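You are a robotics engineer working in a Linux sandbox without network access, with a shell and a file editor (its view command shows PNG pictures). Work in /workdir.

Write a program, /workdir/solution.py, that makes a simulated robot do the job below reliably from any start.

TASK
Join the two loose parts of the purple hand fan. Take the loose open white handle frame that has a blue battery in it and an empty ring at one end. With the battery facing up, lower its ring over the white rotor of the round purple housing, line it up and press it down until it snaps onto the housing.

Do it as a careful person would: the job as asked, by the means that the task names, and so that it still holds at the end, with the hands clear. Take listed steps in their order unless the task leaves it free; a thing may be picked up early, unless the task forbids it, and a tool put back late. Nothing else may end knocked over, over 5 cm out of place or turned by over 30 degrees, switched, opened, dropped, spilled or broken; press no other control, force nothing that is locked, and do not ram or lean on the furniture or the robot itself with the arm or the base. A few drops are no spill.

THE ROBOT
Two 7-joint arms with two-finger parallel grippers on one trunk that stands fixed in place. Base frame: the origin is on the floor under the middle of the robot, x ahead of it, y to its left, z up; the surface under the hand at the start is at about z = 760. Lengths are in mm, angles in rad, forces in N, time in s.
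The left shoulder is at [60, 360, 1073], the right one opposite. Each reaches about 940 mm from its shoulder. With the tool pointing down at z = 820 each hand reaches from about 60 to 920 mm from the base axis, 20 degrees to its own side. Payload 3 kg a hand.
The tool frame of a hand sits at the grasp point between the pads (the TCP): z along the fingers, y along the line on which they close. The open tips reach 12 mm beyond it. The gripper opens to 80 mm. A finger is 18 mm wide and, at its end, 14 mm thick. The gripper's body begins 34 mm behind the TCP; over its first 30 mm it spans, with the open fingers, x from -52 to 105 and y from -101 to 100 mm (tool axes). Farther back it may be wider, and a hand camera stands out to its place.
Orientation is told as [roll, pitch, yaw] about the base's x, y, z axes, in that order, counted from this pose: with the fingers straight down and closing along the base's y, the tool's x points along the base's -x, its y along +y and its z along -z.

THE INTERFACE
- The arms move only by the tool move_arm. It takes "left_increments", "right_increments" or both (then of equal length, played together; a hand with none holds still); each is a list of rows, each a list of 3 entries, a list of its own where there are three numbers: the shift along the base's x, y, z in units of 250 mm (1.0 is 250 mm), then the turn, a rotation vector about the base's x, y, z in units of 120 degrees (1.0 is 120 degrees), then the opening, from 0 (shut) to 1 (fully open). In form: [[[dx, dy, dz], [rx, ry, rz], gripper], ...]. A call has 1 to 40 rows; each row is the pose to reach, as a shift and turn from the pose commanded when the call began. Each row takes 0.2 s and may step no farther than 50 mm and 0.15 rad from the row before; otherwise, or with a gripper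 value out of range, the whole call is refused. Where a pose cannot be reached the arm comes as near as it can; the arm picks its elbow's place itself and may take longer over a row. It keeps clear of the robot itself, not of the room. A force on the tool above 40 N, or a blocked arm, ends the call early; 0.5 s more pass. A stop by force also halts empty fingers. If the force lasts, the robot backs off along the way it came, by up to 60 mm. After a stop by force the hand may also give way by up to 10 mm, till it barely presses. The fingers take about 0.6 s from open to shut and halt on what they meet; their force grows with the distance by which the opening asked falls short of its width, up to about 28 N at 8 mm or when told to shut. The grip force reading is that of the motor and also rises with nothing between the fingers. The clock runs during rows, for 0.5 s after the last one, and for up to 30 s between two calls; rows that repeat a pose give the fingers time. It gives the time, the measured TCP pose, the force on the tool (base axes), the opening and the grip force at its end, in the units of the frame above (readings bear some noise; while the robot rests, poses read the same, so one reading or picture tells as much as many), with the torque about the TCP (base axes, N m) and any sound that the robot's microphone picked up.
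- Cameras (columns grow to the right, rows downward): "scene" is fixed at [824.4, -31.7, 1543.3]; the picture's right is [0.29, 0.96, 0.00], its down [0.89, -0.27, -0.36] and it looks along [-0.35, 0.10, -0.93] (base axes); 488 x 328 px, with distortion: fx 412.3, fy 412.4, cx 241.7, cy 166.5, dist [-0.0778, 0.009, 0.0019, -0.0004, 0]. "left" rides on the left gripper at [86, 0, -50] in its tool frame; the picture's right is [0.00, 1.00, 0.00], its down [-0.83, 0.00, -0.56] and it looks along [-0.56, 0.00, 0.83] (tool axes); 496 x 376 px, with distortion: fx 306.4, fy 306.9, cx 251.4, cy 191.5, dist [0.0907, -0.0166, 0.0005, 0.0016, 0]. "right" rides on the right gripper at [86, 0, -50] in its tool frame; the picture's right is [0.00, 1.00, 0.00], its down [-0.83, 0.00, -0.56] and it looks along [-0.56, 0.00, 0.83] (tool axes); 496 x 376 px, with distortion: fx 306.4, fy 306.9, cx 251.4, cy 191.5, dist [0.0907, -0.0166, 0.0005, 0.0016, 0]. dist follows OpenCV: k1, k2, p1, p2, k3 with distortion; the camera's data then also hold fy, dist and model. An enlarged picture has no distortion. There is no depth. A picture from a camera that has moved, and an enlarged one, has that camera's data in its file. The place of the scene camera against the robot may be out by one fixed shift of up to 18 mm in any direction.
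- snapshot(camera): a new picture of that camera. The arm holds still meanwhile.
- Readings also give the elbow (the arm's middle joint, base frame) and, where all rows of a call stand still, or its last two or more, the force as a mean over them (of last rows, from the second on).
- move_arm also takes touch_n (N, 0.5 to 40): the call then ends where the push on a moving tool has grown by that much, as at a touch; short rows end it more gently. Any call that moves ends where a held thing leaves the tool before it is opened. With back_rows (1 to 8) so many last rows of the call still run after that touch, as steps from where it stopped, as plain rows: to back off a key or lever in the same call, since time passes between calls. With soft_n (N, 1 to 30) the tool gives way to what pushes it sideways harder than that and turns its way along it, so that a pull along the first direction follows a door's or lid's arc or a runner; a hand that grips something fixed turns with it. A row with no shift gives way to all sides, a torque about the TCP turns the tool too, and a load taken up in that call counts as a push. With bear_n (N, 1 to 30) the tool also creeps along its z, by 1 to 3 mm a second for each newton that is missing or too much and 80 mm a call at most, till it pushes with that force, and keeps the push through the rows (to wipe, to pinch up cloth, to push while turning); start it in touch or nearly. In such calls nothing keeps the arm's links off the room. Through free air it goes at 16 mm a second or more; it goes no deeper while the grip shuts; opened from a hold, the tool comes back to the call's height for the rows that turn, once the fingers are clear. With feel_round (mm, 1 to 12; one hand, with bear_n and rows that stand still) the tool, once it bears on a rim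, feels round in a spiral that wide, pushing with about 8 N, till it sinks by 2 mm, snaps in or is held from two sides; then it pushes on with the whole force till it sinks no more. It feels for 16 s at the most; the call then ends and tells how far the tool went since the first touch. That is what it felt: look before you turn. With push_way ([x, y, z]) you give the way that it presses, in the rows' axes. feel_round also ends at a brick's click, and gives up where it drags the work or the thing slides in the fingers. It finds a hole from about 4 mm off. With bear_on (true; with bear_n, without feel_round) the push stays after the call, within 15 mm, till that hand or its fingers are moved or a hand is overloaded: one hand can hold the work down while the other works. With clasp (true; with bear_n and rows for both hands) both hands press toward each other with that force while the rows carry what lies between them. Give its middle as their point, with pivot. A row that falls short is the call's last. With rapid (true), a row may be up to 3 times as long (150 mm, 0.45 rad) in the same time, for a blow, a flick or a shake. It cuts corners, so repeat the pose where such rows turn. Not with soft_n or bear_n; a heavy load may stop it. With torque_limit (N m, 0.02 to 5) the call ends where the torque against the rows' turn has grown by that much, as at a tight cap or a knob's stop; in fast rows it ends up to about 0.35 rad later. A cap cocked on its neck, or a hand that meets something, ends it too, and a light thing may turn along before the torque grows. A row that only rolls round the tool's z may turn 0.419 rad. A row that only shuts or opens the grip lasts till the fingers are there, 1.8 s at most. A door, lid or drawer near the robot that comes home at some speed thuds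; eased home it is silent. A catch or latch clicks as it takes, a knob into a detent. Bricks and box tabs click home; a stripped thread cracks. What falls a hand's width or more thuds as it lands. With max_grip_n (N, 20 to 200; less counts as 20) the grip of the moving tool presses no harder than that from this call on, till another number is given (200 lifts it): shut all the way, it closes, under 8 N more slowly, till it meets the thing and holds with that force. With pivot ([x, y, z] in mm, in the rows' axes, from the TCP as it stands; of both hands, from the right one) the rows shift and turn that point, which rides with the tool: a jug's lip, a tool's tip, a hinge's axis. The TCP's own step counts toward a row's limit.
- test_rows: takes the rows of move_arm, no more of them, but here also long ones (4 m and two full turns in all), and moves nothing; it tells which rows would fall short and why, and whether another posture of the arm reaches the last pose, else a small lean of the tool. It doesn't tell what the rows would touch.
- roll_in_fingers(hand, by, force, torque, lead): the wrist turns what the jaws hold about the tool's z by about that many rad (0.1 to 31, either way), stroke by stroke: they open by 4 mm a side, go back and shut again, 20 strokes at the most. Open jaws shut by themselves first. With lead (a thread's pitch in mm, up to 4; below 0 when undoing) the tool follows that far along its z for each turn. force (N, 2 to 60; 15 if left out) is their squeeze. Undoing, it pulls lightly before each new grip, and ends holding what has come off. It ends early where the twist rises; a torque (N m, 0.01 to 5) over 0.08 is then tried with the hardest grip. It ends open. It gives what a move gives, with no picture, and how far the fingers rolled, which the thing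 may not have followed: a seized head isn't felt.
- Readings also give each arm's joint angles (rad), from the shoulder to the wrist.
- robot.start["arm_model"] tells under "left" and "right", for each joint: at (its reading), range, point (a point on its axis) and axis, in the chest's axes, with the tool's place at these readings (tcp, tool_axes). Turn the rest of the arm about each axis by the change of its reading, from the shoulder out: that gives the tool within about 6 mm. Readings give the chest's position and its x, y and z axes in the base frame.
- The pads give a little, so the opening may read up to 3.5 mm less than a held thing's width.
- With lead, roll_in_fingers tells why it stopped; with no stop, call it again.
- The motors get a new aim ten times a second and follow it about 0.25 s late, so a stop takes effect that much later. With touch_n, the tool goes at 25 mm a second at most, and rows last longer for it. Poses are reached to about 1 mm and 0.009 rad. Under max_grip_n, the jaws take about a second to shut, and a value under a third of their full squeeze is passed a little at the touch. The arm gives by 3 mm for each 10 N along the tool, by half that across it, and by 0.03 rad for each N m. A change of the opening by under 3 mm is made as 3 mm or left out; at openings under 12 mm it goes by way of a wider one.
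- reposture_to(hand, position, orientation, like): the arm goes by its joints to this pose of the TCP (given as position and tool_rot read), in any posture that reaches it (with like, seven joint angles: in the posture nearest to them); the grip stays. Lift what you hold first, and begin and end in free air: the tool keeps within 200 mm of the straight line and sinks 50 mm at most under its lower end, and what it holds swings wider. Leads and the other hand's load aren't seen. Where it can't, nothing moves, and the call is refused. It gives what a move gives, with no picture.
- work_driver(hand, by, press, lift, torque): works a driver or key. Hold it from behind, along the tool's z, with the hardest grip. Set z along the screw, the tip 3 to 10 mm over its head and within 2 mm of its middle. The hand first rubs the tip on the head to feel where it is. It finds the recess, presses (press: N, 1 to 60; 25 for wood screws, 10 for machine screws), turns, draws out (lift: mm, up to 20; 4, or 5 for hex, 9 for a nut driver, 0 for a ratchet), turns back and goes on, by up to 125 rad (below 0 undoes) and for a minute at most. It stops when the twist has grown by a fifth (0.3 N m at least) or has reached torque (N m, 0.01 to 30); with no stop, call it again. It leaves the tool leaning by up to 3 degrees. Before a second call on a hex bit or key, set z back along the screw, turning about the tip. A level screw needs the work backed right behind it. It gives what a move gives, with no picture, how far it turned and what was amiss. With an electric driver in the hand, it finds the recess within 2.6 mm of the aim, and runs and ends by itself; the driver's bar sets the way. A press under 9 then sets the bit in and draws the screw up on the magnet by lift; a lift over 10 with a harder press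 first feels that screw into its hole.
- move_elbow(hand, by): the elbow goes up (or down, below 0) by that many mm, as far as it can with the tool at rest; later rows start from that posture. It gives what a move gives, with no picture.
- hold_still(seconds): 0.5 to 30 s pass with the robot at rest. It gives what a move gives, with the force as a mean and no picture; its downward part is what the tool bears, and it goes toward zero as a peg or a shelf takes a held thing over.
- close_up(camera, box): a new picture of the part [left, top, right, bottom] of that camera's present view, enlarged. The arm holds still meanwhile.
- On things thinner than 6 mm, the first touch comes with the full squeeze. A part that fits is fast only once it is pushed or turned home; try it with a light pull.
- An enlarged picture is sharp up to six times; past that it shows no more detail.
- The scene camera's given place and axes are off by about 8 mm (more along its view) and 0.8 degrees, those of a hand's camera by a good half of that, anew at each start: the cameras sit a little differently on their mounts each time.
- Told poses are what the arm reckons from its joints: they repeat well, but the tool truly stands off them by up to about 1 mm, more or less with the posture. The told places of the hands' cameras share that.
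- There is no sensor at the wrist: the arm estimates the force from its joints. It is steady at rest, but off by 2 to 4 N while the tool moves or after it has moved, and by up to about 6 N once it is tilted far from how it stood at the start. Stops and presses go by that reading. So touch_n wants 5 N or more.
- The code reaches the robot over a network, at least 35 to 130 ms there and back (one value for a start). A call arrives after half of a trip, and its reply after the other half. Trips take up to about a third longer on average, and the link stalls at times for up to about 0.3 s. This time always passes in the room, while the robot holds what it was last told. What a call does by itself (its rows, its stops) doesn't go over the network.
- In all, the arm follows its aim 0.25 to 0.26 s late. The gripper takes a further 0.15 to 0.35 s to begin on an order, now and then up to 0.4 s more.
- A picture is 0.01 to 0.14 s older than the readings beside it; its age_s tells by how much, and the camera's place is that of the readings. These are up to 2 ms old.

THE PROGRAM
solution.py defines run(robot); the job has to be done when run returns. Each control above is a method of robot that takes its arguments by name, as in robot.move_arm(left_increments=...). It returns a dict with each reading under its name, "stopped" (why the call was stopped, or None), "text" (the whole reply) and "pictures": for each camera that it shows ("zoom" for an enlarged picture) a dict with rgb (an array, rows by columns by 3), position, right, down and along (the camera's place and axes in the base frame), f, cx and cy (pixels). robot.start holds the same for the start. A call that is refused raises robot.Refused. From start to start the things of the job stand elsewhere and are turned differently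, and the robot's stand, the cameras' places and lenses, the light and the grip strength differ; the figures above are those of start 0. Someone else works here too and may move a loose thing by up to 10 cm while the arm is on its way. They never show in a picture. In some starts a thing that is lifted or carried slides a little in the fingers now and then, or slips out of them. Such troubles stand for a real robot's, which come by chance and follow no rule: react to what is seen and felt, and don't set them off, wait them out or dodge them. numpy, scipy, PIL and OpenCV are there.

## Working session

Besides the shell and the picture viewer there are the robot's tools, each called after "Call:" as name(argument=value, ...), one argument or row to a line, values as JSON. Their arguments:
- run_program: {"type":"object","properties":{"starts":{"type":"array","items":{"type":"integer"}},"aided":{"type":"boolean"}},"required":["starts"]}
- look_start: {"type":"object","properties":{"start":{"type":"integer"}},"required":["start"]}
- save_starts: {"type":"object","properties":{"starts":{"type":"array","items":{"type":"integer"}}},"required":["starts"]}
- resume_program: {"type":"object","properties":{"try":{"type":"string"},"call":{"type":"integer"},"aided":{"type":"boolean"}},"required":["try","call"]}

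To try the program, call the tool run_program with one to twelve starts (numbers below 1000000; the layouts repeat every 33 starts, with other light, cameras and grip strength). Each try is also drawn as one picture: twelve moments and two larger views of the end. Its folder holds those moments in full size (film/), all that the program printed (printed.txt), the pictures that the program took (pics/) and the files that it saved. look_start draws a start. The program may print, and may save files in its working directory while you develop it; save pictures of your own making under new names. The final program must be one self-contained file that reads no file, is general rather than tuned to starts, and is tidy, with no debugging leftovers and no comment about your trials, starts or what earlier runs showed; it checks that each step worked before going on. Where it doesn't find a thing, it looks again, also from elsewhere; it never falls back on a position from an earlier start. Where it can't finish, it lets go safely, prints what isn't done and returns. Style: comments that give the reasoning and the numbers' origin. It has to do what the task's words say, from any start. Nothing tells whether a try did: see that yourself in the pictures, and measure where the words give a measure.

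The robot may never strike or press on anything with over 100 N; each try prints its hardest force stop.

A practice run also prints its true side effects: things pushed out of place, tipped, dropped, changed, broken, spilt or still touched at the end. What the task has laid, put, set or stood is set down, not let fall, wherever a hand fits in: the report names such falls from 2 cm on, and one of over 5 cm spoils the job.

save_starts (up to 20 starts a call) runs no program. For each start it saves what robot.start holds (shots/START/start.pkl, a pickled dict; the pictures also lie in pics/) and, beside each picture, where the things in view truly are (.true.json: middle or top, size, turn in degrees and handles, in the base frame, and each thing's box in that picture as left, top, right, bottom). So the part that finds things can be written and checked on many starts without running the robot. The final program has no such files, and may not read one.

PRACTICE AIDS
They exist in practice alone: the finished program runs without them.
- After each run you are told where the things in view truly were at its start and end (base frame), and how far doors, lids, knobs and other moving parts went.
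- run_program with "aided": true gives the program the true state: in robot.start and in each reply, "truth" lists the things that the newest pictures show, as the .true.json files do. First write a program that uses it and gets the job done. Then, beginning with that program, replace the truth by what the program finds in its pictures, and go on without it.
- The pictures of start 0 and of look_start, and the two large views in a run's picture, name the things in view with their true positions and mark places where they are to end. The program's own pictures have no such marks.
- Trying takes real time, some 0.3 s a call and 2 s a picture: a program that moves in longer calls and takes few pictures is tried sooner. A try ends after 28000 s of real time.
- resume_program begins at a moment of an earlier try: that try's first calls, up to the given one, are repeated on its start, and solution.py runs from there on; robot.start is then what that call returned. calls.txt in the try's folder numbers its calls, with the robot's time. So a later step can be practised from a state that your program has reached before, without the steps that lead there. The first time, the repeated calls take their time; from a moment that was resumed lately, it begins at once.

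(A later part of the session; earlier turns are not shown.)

```bash
cd /workdir; wc -l dev/src/*; cat dev/build.sh; cat dev/src/p7_job.py
```

```text
  159 dev/src/p1_view.py
   76 dev/src/p2_coarse.py
  240 dev/src/p3_fit.py
  188 dev/src/p4_arm.py
  120 dev/src/p5_map.py
  172 dev/src/p6_plan.py
  434 dev/src/p7_job.py
 1389 total
#!/bin/bash
# usage: build.sh [extra files]  -> solution.py
cd /workdir; python - "$@" <<'P'
import glob,sys
parts=sorted(glob.glob('dev/src/p[0-9]_*.py'))+sys.argv[1:]
open('solution.py','w').write('\n\n'.join(open(f).read().rstrip('\n')+'\n' for f in parts))
P
python -m py_compile solution.py && wc -l solution.py
# ----------------------------------------------------------------------------------- the job

Survey = namedtuple("Survey", "middle views")
RING_MIDDLE = np.array([0, 0, RING_FOOT])


def rubbing(stance):
    """A level spiral round the stance, wider than the ring can be off, and back."""
    return [stance._replace(p=stance.p + r * way(6 * r)) for r in np.linspace(0.8, 2.2, 14)] + [stance]


class Job:
    def __init__(self, robot):
        self.robot = robot
        self.arms = [Arm(robot, "left"), Arm(robot, "right")]
        self.mounts = Mounts()
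        self.surveys, self.map = [], None
        self.housing = self.frame = None      # where they were last seen
        self.home = None                      # the housing before this program moved it
        self.held = self.in_hand = None       # the Hold, and the frame's pose in that tool's axes
        self.parked = set()

    @property
    def table(self):
        return self.mounts.table

    def carried(self):
        return chain(self.held.arm.tool, self.in_hand)

    def planner(self):
        return Planner(self.arms, self.map, self.housing, self.frame)

    # ---- moving

    def park(self, arm):
        if arm not in self.parked:
            angle = RAD(20) * np.sign(arm.shoulder[1])
            rest = Stance(arm.shoulder * [1, 1, 0] + 550 * way(angle) + (self.table + 270) * UP, angle, 0.)
            if arm.move(*arm.route(rest, self.table + 200), opening=80.) or arm.is_twisted():
                arm.reposture(rest)
            self.parked.add(arm)

    def go(self, arm, stance, opening=80.):
        """Take an empty hand to the stance, over everything on the table."""
        self.park(self.arms[arm is self.arms[0]])
        self.parked.discard(arm)
        arm.travel(stance, self.table + TALLEST + 40, opening=opening)

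    def step(self, arm, *stances, **options):
        stop = arm.move(*stances, **options)
        if stop:
            raise Trouble(f"the {arm.side} arm was stopped: {stop}")

    def set_fingers(self, arm, opening):
        arm.play([arm.aim] * 5, opening)

    # ---- looking

    def picture(self, arm):
        view = View(self.robot.snapshot(camera=arm.side)["pictures"][arm.side], arm.side)
        self.mounts.correct(view).hide_fingers(arm.tool, arm.read("finger_gap"))
        return view

    def close_up(self, arm, point, size):
        """An enlarged picture that reaches about size mm to each side of the point."""
        whole = View(self.robot.start["pictures"][arm.side], arm.side)
        whole.told = chain(arm.tool, Pose(CAMERA_AT, CAMERA_AXES))
        limits = np.array(whole.clear.shape[::-1])
        half = np.minimum(size * pixels_per_mm(self.mounts.correct(whole), point) / limits[1], 0.5) * limits
        middle = np.clip(whole.project(point), half, limits - half)
        box = [int(v) for v in np.r_[middle - half, middle + half]]
        view = View(self.robot.close_up(camera=arm.side, box=box)["pictures"]["zoom"], arm.side)
        self.mounts.correct(view).hide_fingers(arm.tool, arm.read("finger_gap"))
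        return view

    def look_through_ring(self):
        """Measure how the frame sits in the fingers; returns the view with the frame masked."""
        arm = self.held.arm
        view = self.picture(arm)
        fit = fit_held_frame(view, self.carried())
        if fit is None:
            raise Trouble("the ring is not where the hand should hold it")
        self.in_hand = chain(inverse(arm.tool), fit.pose)
        view.hide_frame(fit.pose)
        return view

    def viewpoint(self, arms, point, distance, pitches, other_yaw=None):
        """The easiest (arm, stance) that looks at the point; if it can, well apart from other_yaw."""
        options = []
        for arm in arms:
            for angle in RAD(np.arange(0, 360, 15)):
                for k, pitch in enumerate(pitches):
                    stance = arm.unwound(looking_at(point, distance, angle, pitch))
                    cost = 3 * k + 0.3 * abs(stance.yaw - arm.aim.yaw) + np.linalg.norm(point - arm.shoulder) / 100
                    if other_yaw is not None:
                        cost += 15 * max(RAD(75) - abs(wrap(angle - other_yaw)), 0)
                    options.append((cost + 2 * arm.strain(stance), arm, stance))
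        cost, arm, stance = min(options, key=lambda option: option[0])
        if not np.isfinite(cost):
            raise OutOfSight("no hand can look there")
        return arm, stance

    def survey(self, spot):
        """Three pictures from 400 mm above the spot, 60 mm apart, unless some are at hand."""
        spot = np.r_[spot[:2], self.table]
        for survey in self.surveys:
            if np.linalg.norm(survey.middle - spot) < 90:
                return survey
        arm, stance = self.viewpoint(self.arms, spot, 400, [CAMERA_SLANT, RAD(20)])
        self.go(arm, stance)
        views = [self.picture(arm)]
        for side in (1, -1):
            self.step(arm, stance._replace(p=stance.p - 60 * way(arm.azimuth(stance.p) + side * np.pi / 4)))
            views.append(self.picture(arm))
        self.surveys.append(Survey(spot, views))
        return self.surveys[-1]

    def spots(self, last, guesser, offset):
        """Where to look for a part: where it was, where the scene camera has it, then all over."""
        if last is not None:
            yield place(last, offset)
        for fresh in (False, True):
            if fresh:
                for arm in self.arms:
                    self.park(arm)
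            scene = (self.robot.snapshot(camera="scene") if fresh else self.robot.start)["pictures"]["scene"]
            for _, guess in guesser(View(scene), (650, 0), (400, 800), self.table)[:2]:
                yield place(guess, offset)
        for y in (-150, 150, -450, 450):
            for x in (780, 550):
                yield np.array([x, y, self.table])

    def guesses(self, last, guesser, offset):
        """Likely poses of a part, from the hand cameras' surveys of one spot after another."""
        tried = []
        for spot in self.spots(last, guesser, offset):
            try:
                survey = self.survey(spot)
            except OutOfSight:
                continue
            if not any(survey is other for other in tried):
                tried.append(survey)
                view = self.mounts.correct(survey.views[0])
                yield from (guess for score, guess in guesser(view, survey.middle, 240, self.table)[:2] if score > 0.1)

    def inspect_housing(self, guess, arms):
        """From straight above, where the notch shows, and then from another side."""
        point = guess.p + RIM_Z * UP
        arm, stance = self.viewpoint(arms, point, 165, [CAMERA_SLANT, RAD(24)])
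        self.go(arm, stance)
        first = self.close_up(arm, point, 50)
        fit = fit_housing(first, guess, 8, False)
        if fit is None:
            return None
        self.go(*self.viewpoint([arm], point, 165, [RAD(10), RAD(22), CAMERA_SLANT], stance.yaw))
        second = self.close_up(arm, point, 50)
        again = fit_housing(second, fit.pose, 7, True)
        return again and self.mounts.learn([first, second], [fit.pose, again.pose], RIM_Z)

    def find_housing(self):
        last = self.housing
        for guess in self.guesses(last, housing_guesses, [0, 0, 0]):
            found = self.inspect_housing(guess, self.arms)
            if found:
                off = last and chain(inverse(last), found)
                if last is None or np.linalg.norm(off.p) > 12 or abs(heading(off)) > RAD(12):
                    self.home = found
                return found
        raise GiveUp("the purple housing was not found")

    def find_frame(self):
        for guess in self.guesses(self.frame, frame_guesses, [50, 0, 0]):
            return guess
        raise GiveUp("the frame was not found lying with its battery up")

    def look_round(self):
        self.surveys = []
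        self.housing = self.find_housing()
        self.frame = self.find_frame()
        # Each part needs the map all round it.
        for point in (self.housing.p, place(self.frame, [50, 0, 0])):
            self.survey(point)
        surveys = [[self.mounts.correct(view) for view in survey.views] for survey in self.surveys]
        self.map = TableMap(surveys, self.table, self.housing, self.frame)

    # ---- acting

    def shift_housing(self, shift):
        """Make room for the handle, hardly lifting, so that the cooling plate stays flat."""
        arm = shift.arm
        if not self.mounts.knows(arm.side):
            self.inspect_housing(self.housing, [arm])
        self.go(arm, shift.grip._replace(p=shift.grip.p + 75 * UP + 20 * way(shift.grip.yaw)), WIDE)
        fit = fit_housing(self.picture(arm), self.housing, 3, True)
        if fit is None:
            raise Trouble("the housing has been moved")
        slip = (fit.pose.p - self.housing.p) * [1, 1, 0]
        turns = arm.aim.yaw - shift.grip.yaw
        path = [Stance(s.p + slip, s.yaw + turns, s.pitch) for s in shift.path]
        self.step(arm, path[0].raised(36))
        self.step(arm, path[0], stride=6, touch_n=10)
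        self.set_fingers(arm, 0.)
        try:
            if abs(arm.read("finger_gap") - 2 * RIM_OUT) > 4:
                raise Trouble("the fingers did not close on the housing")
            self.step(arm, *[s.raised(3) for s in path], path[-1], stride=4, touch_n=15)
        finally:
            self.set_fingers(arm, WIDE)
            self.housing = Pose(np.r_[arm.tool.p[:2], self.table], turn("z", arm.aim.yaw - path[0].yaw) @ self.housing.R)
        self.step(arm, arm.aim.raised(40), stride=10)
        found = self.inspect_housing(self.housing, [arm])
        if found is None:
            raise Trouble("the housing is not where it was put")
        self.housing = found

    def pick_frame(self, hold):
        arm = hold.arm
        views, poses = [], []
        grip = holding(self.frame, hold)
        if not self.mounts.knows(arm.side):
            self.go(*self.viewpoint([arm], place(self.frame, [40, 0, RING_Z]), 200,
                                    [CAMERA_SLANT, RAD(20), RAD(5)], grip.yaw))
            views.append(self.picture(arm))
        self.go(arm, arm.within_reach(grip.raised(75)._replace(pitch=grip.pitch + RAD(12))))
        views.append(self.picture(arm))
        for view in views:
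            fit = fit_frame(view, self.frame, 7, 0)
            if fit is None:
                raise Trouble("the frame has been moved")
            poses.append(fit.pose)
        self.frame = self.mounts.learn(views, poses, RING_Z)
        self.take_frame(hold)

    def take_frame(self, hold):
        arm = hold.arm
        grip = arm.facing(holding(self.frame, hold))
        self.step(arm, grip.raised(30), opening=NARROW)
        if arm.move(grip, stride=6, touch_n=8) or arm.read("ft_force")[2] > 4:
            if arm.tool.p[2] > grip.p[2] + 3:
                raise Trouble("a finger came down on something")
            self.step(arm, arm.aim.raised(2.5))       # the jaws must not scrape over the table
        self.set_fingers(arm, 0.)
        if abs(arm.read("finger_gap") - 2 * WALL_OUT) > 2.5:
            self.set_fingers(arm, NARROW)
            raise Trouble("the fingers did not close on the frame")
        self.held, self.in_hand = hold, chain(inverse(arm.tool), self.frame)

    def aim_for(self, goal):
        """The stance that brings the held frame to the goal, making up for the arm's present lag."""
        arm, now = self.held.arm, self.carried()
        aim = Stance(arm.aim.p, arm.aim.yaw + wrap(heading(goal) - heading(now)),
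                     arm.aim.pitch + pitch_of(goal) - pitch_of(now))
        ring = place(self.in_hand, RING_MIDDLE)
        wanted = place(arm.aim.pose, ring) + place(goal, RING_MIDDLE) - place(now, RING_MIDDLE)
        return aim._replace(p=wanted - aim.pose.R @ ring)

    def carry(self, goal):
        """Take the frame to a stance, as low as its way allows, so that a slip does no harm."""
        arm = self.held.arm
        goal = arm.unwound(goal)
        depth_in = self.map.obstacles(8, housing=self.housing)
        body = np.concatenate([place(self.in_hand, FOOTPRINT), hand_points(2 * WALL_OUT)])
        ends = [s._replace(p=np.r_[s.p[:2], self.table]) for s in (arm.aim, goal)]
        route = [ends[0]] + [arm.within_reach(s) for s in path_through(ends, 16)]
        points = np.array([place(s.pose, body) for s in route])
        # 7 mm over what the map shows, and over things too flat for it to show.
        lifts = 7 + np.maximum(depth_in(points), self.table + 7 - points[..., 2].min(1))
        route = [s.raised(mm) for s, mm in zip(route, ndimage.maximum_filter1d(lifts, 3))]
        self.step(arm, *route, goal, stride=18)

    def let_go(self):
        arm = self.held.arm
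        self.frame = self.carried()
        self.set_fingers(arm, NARROW)
        self.held = None
        self.step(arm, arm.aim.raised(35), stride=8)

    def put_frame_down(self, spot):
        """A frame that has tipped in the fingers is levelled again by the table."""
        arm = self.held.arm
        down = holding(spot, self.held)
        self.carry(down.raised(14 + max(TAIL - self.held.at, 0) * abs(np.sin(pitch_of(self.carried())))))
        arm.move(arm.facing(down).raised(-1), stride=3, touch_n=12)
        self.let_go()
        self.frame = spot

    def line_up(self):
        """Ring and housing are measured in one picture, so the camera's own errors cancel."""
        arm = self.held.arm
        for _ in range(4):
            fit = fit_housing(self.look_through_ring(), self.housing, 2, True)
            if fit is None:
                raise Trouble("the housing has been moved")
            self.housing = Pose(np.r_[fit.pose.p[:2], self.table], turn("z", heading(fit.pose)))
            off = chain(inverse(self.housing), self.carried())
            if np.hypot(*off.p[:2]) < 1.5 and abs(heading(off)) < RAD(1.5) and abs(pitch_of(off)) < RAD(2):
                return
            self.step(arm, self.aim_for(lifted(self.housing, HOVER_Z)))
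        raise Trouble("the ring does not stay over the housing")

    def seat_ring(self):
        """Lower the ring over the rotor into the housing. Pushing harder here would only tip it."""
        arm = self.held.arm
        for _ in range(3):
            self.line_up()
            for height in (HOVER_Z - 6, SEAT_Z + 14, SEAT_Z + 9, SEAT_Z + 6):
                self.step(arm, self.aim_for(lifted(self.housing, height)), stride=5, touch_n=8)
            arm.move(self.aim_for(lifted(self.housing, SEAT_Z - 1)), stride=1.5, touch_n=8)
            if self.carried().p[2] > self.table + SEAT_Z + 0.8:
                # The fit is closer than the arm's aim, so the ring is rubbed round till it drops in.
                self.step(arm, *rubbing(arm.aim))
            # A ring that has reached the rim may have caught the housing, so it is not lifted again.
            fit = fit_held_frame(self.picture(arm), self.carried())
            if fit is None or fit.pose.p[2] < self.table + RIM_Z - RING_FOOT + 3:
                return
            self.step(arm, arm.aim.raised(HOVER_Z - SEAT_Z), stride=6)
        raise Trouble("the ring does not go into the housing")

    def see_frame_on_housing(self, arm):
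        guess = nudge(lifted(self.housing, SEAT_Z), np.array([0, 0, 0, 0, RAD(7), 0]), np.array([RIM_OUT, 0, 0]))
        point = place(guess, [20, 0, RING_Z])
        stance = looking_at(point, 170, heading(guess), RAD(20))
        if not np.isfinite(arm.strain(stance)):
            _, stance = self.viewpoint([arm], point, 170, [CAMERA_SLANT, RAD(20)])
        self.go(arm, stance)
        view = self.picture(arm)
        up = np.array([SEAT_Z * UP, np.zeros(3)])
        fit = fit_frame(view, guess, 3, RAD(6), past_rotor(view, self.housing, FRAME_EDGES + up) - up)
        if fit is None:
            raise Trouble("the frame does not lie on the housing")
        self.frame = fit.pose

    def press_ring(self):
        """Press on the ring itself with both fingertips; tells whether it snapped."""
        _, arm, stance = self.planner().press(self.housing)
        self.see_frame_on_housing(arm)
        for force in (24, 32):
            self.go(arm, stance.raised(25), NARROW)
            stance = arm.facing(stance)
            self.step(arm, stance.raised(9), stride=8, touch_n=10)
            arm.move(stance.raised(-25), stride=1.5, touch_n=force)
            self.step(arm, stance.raised(30), stride=8)
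            self.see_frame_on_housing(arm)
            if any(arm.heard_snap for arm in self.arms):
                return True
        return False

    def holds_to_a_pull(self, hold):
        """Take the handle again and lift it a little: a housing that is fast comes along."""
        arm = hold.arm
        self.go(arm, holding(self.frame, hold).raised(40), NARROW)
        self.take_frame(hold)
        down = arm.aim
        before = self.look_through_ring()
        self.step(arm, down.raised(8), stride=2)
        after = self.look_through_ring()
        # The far side of the rim shows beyond the ring, and stays put in the picture if it is fast.
        rim = place(self.carried(), np.concatenate([circle(r, RIM_Z - SEAT_Z, RAD(np.arange(120, 241, 3)))
                                                    for r in (28.5, 29)]))
        purple = [np.median(tints(view.sample(view.rgb, after.project(rim)[None]))[1]) for view in (before, after)]
        if purple[1] < purple[0] / 2:
            self.step(arm, self.aim_for(lifted(self.housing, HOVER_Z)), stride=6)
            return False
        self.step(arm, down, stride=2)
        self.let_go()
        return True

    def join(self, hold):
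        self.pick_frame(hold)
        self.carry(self.aim_for(lifted(self.housing, HOVER_Z)))
        for _ in range(3):
            self.seat_ring()
            self.let_go()
            if self.press_ring() or self.holds_to_a_pull(hold):
                return
        raise Trouble("the ring does not snap in")

    def pass_frame_on(self, planner, hold):
        """Lay the frame where it can be taken with this hold."""
        for first in planner.any_holds()[:3]:
            spot = planner.resting_place(self.frame, [first, hold], RIM_OUT + 15)
            if spot:
                self.pick_frame(first)
                self.put_frame_down(spot)
                return
        raise GiveUp("the frame cannot be brought into reach of the hand that has to set it")

    def attempt(self):
        self.look_round()
        for _ in range(5):
            planner = self.planner()
            plan = planner.plan(self.home)
            if plan is None:
                raise GiveUp("there is no room or reach to set the frame on the housing")
            if plan.shift:
                self.shift_housing(plan.shift)
            elif not plan.direct:
                self.pass_frame_on(planner, plan.hold)
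            else:
                return self.join(plan.hold)
        raise Trouble("the parts do not come to lie as planned")

    def clear_hands(self):
        """Lay down a frame that is still held, and lift both hands off the table's things."""
        if self.held:
            arm = self.held.arm
            arm.move(arm.aim.raised(max(self.table + HOVER_Z + 15 - arm.aim.p[2], 0)), stride=6)
            if abs(arm.read("finger_gap") - 2 * WALL_OUT) > 4:
                self.frame, self.held = self.carried(), None
        if self.held:
            # The housing may have been moved, by 100 mm at most.
            spots = (self.planner().resting_place(self.carried(), [self.held], RIM_OUT + r) for r in (115, 60, 15))
            self.put_frame_down(next(filter(None, spots), self.frame))
        for arm in self.arms:
            if arm.aim.p[2] < self.table + TALLEST + 30:
                arm.move(arm.aim.raised(self.table + TALLEST + 40 - arm.aim.p[2]), stride=15)
            if arm.is_twisted():
                self.park(arm)


def run(robot):
    job = Job(robot)
    for _ in range(7):
        try:
            job.attempt()
            job.clear_hands()
            print("The frame is snapped onto the housing.")
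            return
        except GiveUp as reason:
            print(f"Not done: {reason}.")
            break
        except Trouble as reason:
            print(f"Looking again: {reason}.")
            job.clear_hands()
```

```bash
cd /workdir; cat dev/src/p1_view.py dev/src/p4_arm.py
```

```text
"""Join a hand fan's handle frame to its motor housing.

The program looks, plans and acts in a loop, so that it starts afresh from what it sees
whenever a part has been moved or has slipped. Lengths are mm, angles rad, forces N.
"""
from collections import namedtuple

import cv2
import numpy as np
from scipy import ndimage
from scipy.spatial.transform import Rotation

RAD = np.radians
UP = np.array([0., 0., 1.])
TABLE_Z = 760.0                   # as told; the pictures refine it

# Housing, measured from enlarged pictures. Its x axis points out through the notch in its
# wall, in which the frame's handle comes to lie.
RIM_IN, RIM_OUT, RIM_Z = 27.2, 29.5, 26.0
NOTCH_HALF, SILL_Z = RAD(40), 13.0    # half the notch's width, and the wall's height in it
ROTOR_R, ROTOR_Z = 20.5, 45.0
PLATE_WAY = RAD(-59)              # a cooling plate hangs on short leads on this side

# Frame, measured likewise. Its origin is under the ring's middle, x runs along the handle.
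RING_IN, RING_STEP, RING_OUT = 23.2, 26.0, 27.1
RING_FOOT, LEDGE_Z, RING_Z = 8.3, 14.0, 16.6
WALL_IN, WALL_OUT, WALL_Z = 15.2, 16.7, 13.0
TAIL = 130.5
BATTERY_FROM, BATTERY_TO, BATTERY_Z = 53.5, 118.5, 21.0

Pose = namedtuple("Pose", "p R")  # a place and its axes (the columns of R)


class Trouble(Exception):
    """A step did not go as planned: look again and plan anew."""


class OutOfSight(Trouble):
    """No hand can bring its camera over a place."""


class GiveUp(Exception):
    """The job cannot be finished."""


def turn(axis, angle):
    return Rotation.from_rotvec(np.eye(3)["xyz".index(axis)] * angle).as_matrix()


def way(angle):
    return np.array([np.cos(angle), np.sin(angle), 0.])


def wrap(angle):
    return (angle + np.pi) % (2 * np.pi) - np.pi


def heading(pose):
    return np.arctan2(pose.R[1, 0], pose.R[0, 0])


def pitch_of(pose):
    return np.arcsin(-pose.R[2, 0])


def place(pose, points):
    return pose.p + np.asarray(points, float) @ pose.R.T


def chain(a, b):
    return Pose(place(a, b.p), a.R @ b.R)


def inverse(a):
    return Pose(-a.p @ a.R, a.R.T)


def circle(r, z, angles=np.linspace(0, 2 * np.pi, 48, endpoint=False)):
    return np.stack([r * np.cos(angles), r * np.sin(angles), np.full(len(angles), z)], -1)


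def block(xs, ys, zs):
    return np.array([[x, y, z] for x in xs for y in ys for z in zs], float)


def ramp(value, low, high):
    return np.clip((value - low) / (high - low), 0, 1)


# ------------------------------------------------------------------------------- pictures

class View:
    """A picture and its camera, whose axes are the picture's right, down and along."""

    def __init__(self, picture, side=None):
        self.side = side
        self.rgb = picture["rgb"].astype(np.float32)
        self.focal = np.array([picture["f"], picture.get("fy", picture["f"])])
        self.middle = np.array([picture["cx"], picture["cy"]])
        self.dist = picture.get("dist", np.zeros(5))
        axes = [picture[name] for name in ("right", "down", "along")]
        self.told = self.camera = Pose(np.array(picture["position"], float), np.array(axes, float).T)
        self.clear = np.ones(self.rgb.shape[:2], np.float32)

    def project(self, points):
        q = (np.asarray(points) - self.camera.p) @ self.camera.R
        # Points behind the camera are pushed far off the picture.
        xy = np.clip(q[..., :2] / np.maximum(q[..., 2:], 1e-3), -1.5, 1.5)
        x, y = xy[..., 0], xy[..., 1]
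        k1, k2, p1, p2, k3 = self.dist
        r2 = x * x + y * y
        gain = 1 + r2 * (k1 + r2 * (k2 + r2 * k3))
        bent = np.stack([x * gain + 2 * p1 * x * y + p2 * (r2 + 2 * x * x),
                         y * gain + 2 * p2 * x * y + p1 * (r2 + 2 * y * y)], -1)
        return self.middle + self.focal * bent

    @staticmethod
    def sample(image, pixels):
        return cv2.remap(image, pixels.astype(np.float32), None, cv2.INTER_LINEAR)

    def sees(self, points):
        return self.sample(self.clear, self.project(points)[None])[0] > 0.99

    def lay_flat(self, grid, image=None):
        """The picture's colours at a grid of points, and where they are known."""
        pixels = self.project(grid)
        return (self.sample(self.rgb if image is None else image, pixels),
                self.sample(self.clear, pixels) > 0.99)

    def outline(self, points):
        """Mask of what a convex body with these corners covers."""
        mask = np.zeros(self.clear.shape, np.uint8)
        cv2.fillConvexPoly(mask, cv2.convexHull(np.round(self.project(points)).astype(np.int32)), 1)
        return mask > 0

    def hide_fingers(self, tool, gap):
        for side in (1, -1):
            finger = block([-14, 12], side * (gap / 2 + np.array([-2, 34])), [-34, 15])
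            self.clear[self.outline(place(tool, finger))] = 0

    def hide_frame(self, frame):
        def disc(r, heights):
            return self.outline(place(frame, np.concatenate([circle(r, z) for z in heights])))
        hole = disc(RING_IN - 0.5, [RING_FOOT]) & disc(RING_IN - 0.5, [RING_Z])
        self.clear[disc(RING_OUT + 0.6, [RING_FOOT, RING_Z]) & ~hole] = 0
        self.clear[self.outline(place(frame, block([20, TAIL], [-18, 18], [0, WALL_Z])))] = 0


def level_grid(middle, half, cell, z):
    """Points of a level rectangle; rows go along y, columns along x."""
    half = np.broadcast_to(half, 2)
    x, y = np.meshgrid(*(m + np.arange(-h, h + cell / 2, cell) for m, h in zip(middle, half)))
    return np.stack([x, y, np.full_like(x, z)], -1)


def tints(rgb):
    """Log ratios red/green and blue/green: light and shade leave them alone."""
    logs = np.log(rgb + 8)
    return logs[..., 0] - logs[..., 1], logs[..., 2] - logs[..., 1]
# ---------------------------------------------------------------------------------- the arms

TOOL_DOWN = np.diag([-1., 1., -1.])
CAMERA_AT = np.array([86., 0., -50.])          # in the tool's axes
CAMERA_SLANT = np.arctan2(0.5613, 0.8277)      # a pitch of this much makes it look straight down
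CAMERA_AXES = np.array([[0, 1, 0], [-0.8277, 0, -0.5613], [-0.5613, 0, 0.8277]]).T
FINGER_TIP = 12.0


class Stance(namedtuple("Stance", "p yaw pitch")):
    """A pose of the hand. Its camera looks along yaw; pitch leans the wrist that way."""

    @property
    def pose(self):
        return Pose(self.p, turn("z", self.yaw) @ turn("y", self.pitch) @ TOOL_DOWN)

    def raised(self, mm):
        return self._replace(p=self.p + mm * UP)


def stance_of(pose):
    R = pose.R @ TOOL_DOWN
    return Stance(pose.p, np.arctan2(-R[0, 1], R[1, 1]), np.arctan2(-R[2, 0], R[2, 2]))


def looking_at(point, distance, yaw, pitch):
    """The stance that has the point in the middle of the hand camera's picture."""
    R = Stance(point, yaw, pitch).pose.R
    return Stance(point - R @ (CAMERA_AT + distance * CAMERA_AXES[:, 2]), yaw, pitch)


def unit(vector):
    return vector / (np.linalg.norm(vector) + 1e-9)


def corner(a, b, opposite):
    """The angle between two sides of a triangle."""
    return np.arccos(np.clip((a * a + b * b - opposite * opposite) / (2 * a * b), -1, 1))


def between(a, b, share):
    return Stance(*(x + (y - x) * share for x, y in zip(a, b)))


def path_through(stances, stride):
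    """Steps short enough for one row each, without the first stance."""
    path = []
    for a, b in zip(stances, stances[1:]):
        steps = max(np.linalg.norm(b.p - a.p) / stride, np.hypot(b.yaw - a.yaw, b.pitch - a.pitch) / 0.13)
        n = int(np.ceil(steps - 1e-6))
        path += [between(a, b, k / n) for k in range(1, n + 1)]
    return path or [stances[-1]]


class Arm:
    # From the arm model: shoulder to elbow and elbow to wrist, the angles of the links' axes to
    # these lines, and the wrist's offsets across and along the tool.
    UPPER, FORE, UPPER_ANGLE, FORE_ANGLE = 326.6, 392.8, 0.255, 0.212
    WRIST_ACROSS, WRIST_ALONG = 88.0, 207.0
    LONGEST = 713.0                            # a little short of the straight arm

    def __init__(self, robot, side):
        self.robot, self.side, self.reading = robot, side, robot.start
        model = robot.start["arm_model"][side]
        chest = Pose(np.array(robot.start["chest position"]), np.array(robot.start["chest axes"]).T)
        self.shoulder = place(chest, model["point"][0])
        self.roll_range = model["range"][6]
        # One arm is the other's mirror image: its joints 1, 3, 5 and 7 count the other way round.
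        self.sense = np.sign(model["axis"][0][2])
        self.opening = min(self.read("finger_gap"), 80.)
        self.heard_snap = False
        self.adopt_reading()

    def read(self, name):
        return self.reading[f"{self.side}_{name}"]

    @property
    def tool(self):
        R = Rotation.from_euler("xyz", self.read("tool_rot")).as_matrix() @ TOOL_DOWN
        return Pose(np.array(self.read("position"), float), R)

    def azimuth(self, point):
        return np.arctan2(*(point - self.shoulder)[1::-1])

    def adopt_reading(self):
        """After a stop the pose last commanded is about where the hand stands."""
        self.aim = stance_of(self.tool)
        near = self.azimuth(self.aim.p) - self.sense * self.read("joint angles")[6]
        self.aim = self.aim._replace(yaw=near + wrap(self.aim.yaw - near))
        self.commanded, self.settled = self.tool, False

    def posture(self, stance):
        """With the elbow on top: the distance from shoulder to wrist, and the seven joints."""
        R = stance.pose.R
        flange = stance.p - self.WRIST_ALONG * R[:, 2]
        across = way(self.azimuth(flange))
        for _ in range(5):
            reach = flange - self.WRIST_ACROSS * across - self.shoulder
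            stretch = np.linalg.norm(reach)
            rise = np.arcsin(reach[2] / stretch)
            slope = rise - corner(self.FORE, stretch, self.UPPER) - self.FORE_ANGLE
            forearm = np.cos(slope) * unit(reach * [1, 1, 0]) + np.sin(slope) * UP
            across = unit(forearm - forearm @ R[:, 2] * R[:, 2])
        upper = np.pi / 2 - rise - corner(self.UPPER, stretch, self.FORE) - self.UPPER_ANGLE
        elbow_axis, wrist_axis = np.cross(UP, forearm), np.cross(forearm, R[:, 2])
        twist = np.arctan2(np.cross(elbow_axis, wrist_axis) @ forearm, elbow_axis @ wrist_axis)
        middle = np.mean(self.roll_range)
        roll = middle + wrap(self.sense * np.arctan2(across @ R[:, 1], -across @ R[:, 0]) - middle)
        return stretch, [self.sense * np.arctan2(reach[1], reach[0]), upper, 0., np.pi / 2 - slope - upper,
                         self.sense * twist, np.arccos(forearm @ R[:, 2]), roll]

    def strain(self, stance):
        """0 for an easy pose, more for an awkward one, infinite out of reach."""
        stretch, joints = self.posture(stance)
        # Each hand keeps to its side of the parked other one; a straight wrist turns wildly.
        if (stretch > self.LONGEST or stance.p[1] * np.sign(self.shoulder[1]) < -210
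                or joints[5] < 0.3 or abs(joints[4]) > 1.4):
            return np.inf
        # Near the last joint's stop the elbow has to swing aside.
        at_stop = max(self.roll_range[0] + 0.1 - joints[6], joints[6] - self.roll_range[1] + 0.1, 0)
        return max(stretch - 695, 0) / 6 + 8 * at_stop + 10 * max(0.1 - joints[1], 0)

    def unwound(self, stance):
        """The same stance, its yaw counted so that turning to it never passes the wrist's stop."""
        near = self.azimuth(stance.p) - self.sense * self.posture(stance)[1][6]
        return stance._replace(yaw=near + wrap(stance.yaw - near))

    def facing(self, stance):
        """The same stance, its yaw counted so that the hand turns to it the short way."""
        return stance._replace(yaw=self.aim.yaw + wrap(stance.yaw - self.aim.yaw))

    def within_reach(self, stance):
        excess = self.posture(stance)[0] - self.LONGEST
        return stance._replace(p=stance.p - max(excess, 0) * way(self.azimuth(stance.p)))

    def route(self, goal, height):
        """Up to the height, across, and down to the goal."""
        goal = self.unwound(goal)
        start, end = (s.raised(max(height - s.p[2], 0)) for s in (self.aim, goal))
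        via = [end]
        if abs(end.yaw - start.yaw) > 1:
            # A wide turn is made with the hand upright, which keeps the wrist bent.
            via = [between(start, end, k)._replace(pitch=0.) for k in (0.25, 0.75)] + via
        return [start, *[self.within_reach(s) for s in path_through([start] + via, 40)], goal]

    def travel(self, goal, height, **options):
        stop = self.move(*self.route(goal, height), **options)
        if stop:
            raise Trouble(f"the {self.side} arm stopped on its way: {stop}")
        if self.is_twisted() and self.strain(goal) < 0.5:
            self.reading = self.robot.move_elbow(hand=self.side, by=150)

    def is_twisted(self):
        """Whether the elbow has swung aside, where the posture above no longer holds."""
        return abs(self.read("joint angles")[2]) > 0.7

    def reposture(self, stance):
        self.reading = self.robot.reposture_to(
            hand=self.side, position=list(stance.p), orientation=[0., stance.pitch, wrap(stance.yaw)],
            like=[float(angle) for angle in self.posture(stance)[1]])
        self.adopt_reading()

    def play(self, stances, opening, **options):
        rows = [[list((s.p - self.commanded.p) / 250),
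                 list(Rotation.from_matrix(s.pose.R @ self.commanded.R.T).as_rotvec() / RAD(120)),
                 opening / 80] for s in stances]
        self.reading = self.robot.move_arm(**{self.side + "_increments": rows}, **options)
        self.opening, self.aim, self.commanded = opening, stances[-1], stances[-1].pose
        fell_short = "out of reach" in self.reading["text"]
        if self.reading["stopped"] or fell_short:
            self.adopt_reading()
        elif not self.settled and np.linalg.norm(self.read("ft_force")) < 3.5:
            # The reading at a stop is some mm off; the end of the next free move tells it exactly.
            if np.linalg.norm(self.tool.p - self.commanded.p) > 1:
                self.commanded = self.tool
            self.settled = True
        self.heard_snap |= "snap" in str(self.reading.get("heard"))
        return self.reading["stopped"] or ("out of reach" if fell_short else None)

    def move(self, *stances, opening=None, stride=45., **options):
        """Go through the stances; returns why the arm stopped early, or None."""
        path = path_through((self.aim, *stances), stride)
        path.append(path[-1])                     # the arm follows late, so the last row is repeated
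        for k in range(0, len(path), 20):         # 20 rows stay within half a turn
            stop = self.play(path[k:k + 20], self.opening if opening is None else opening, **options)
            if stop:
                return stop
        return None
```

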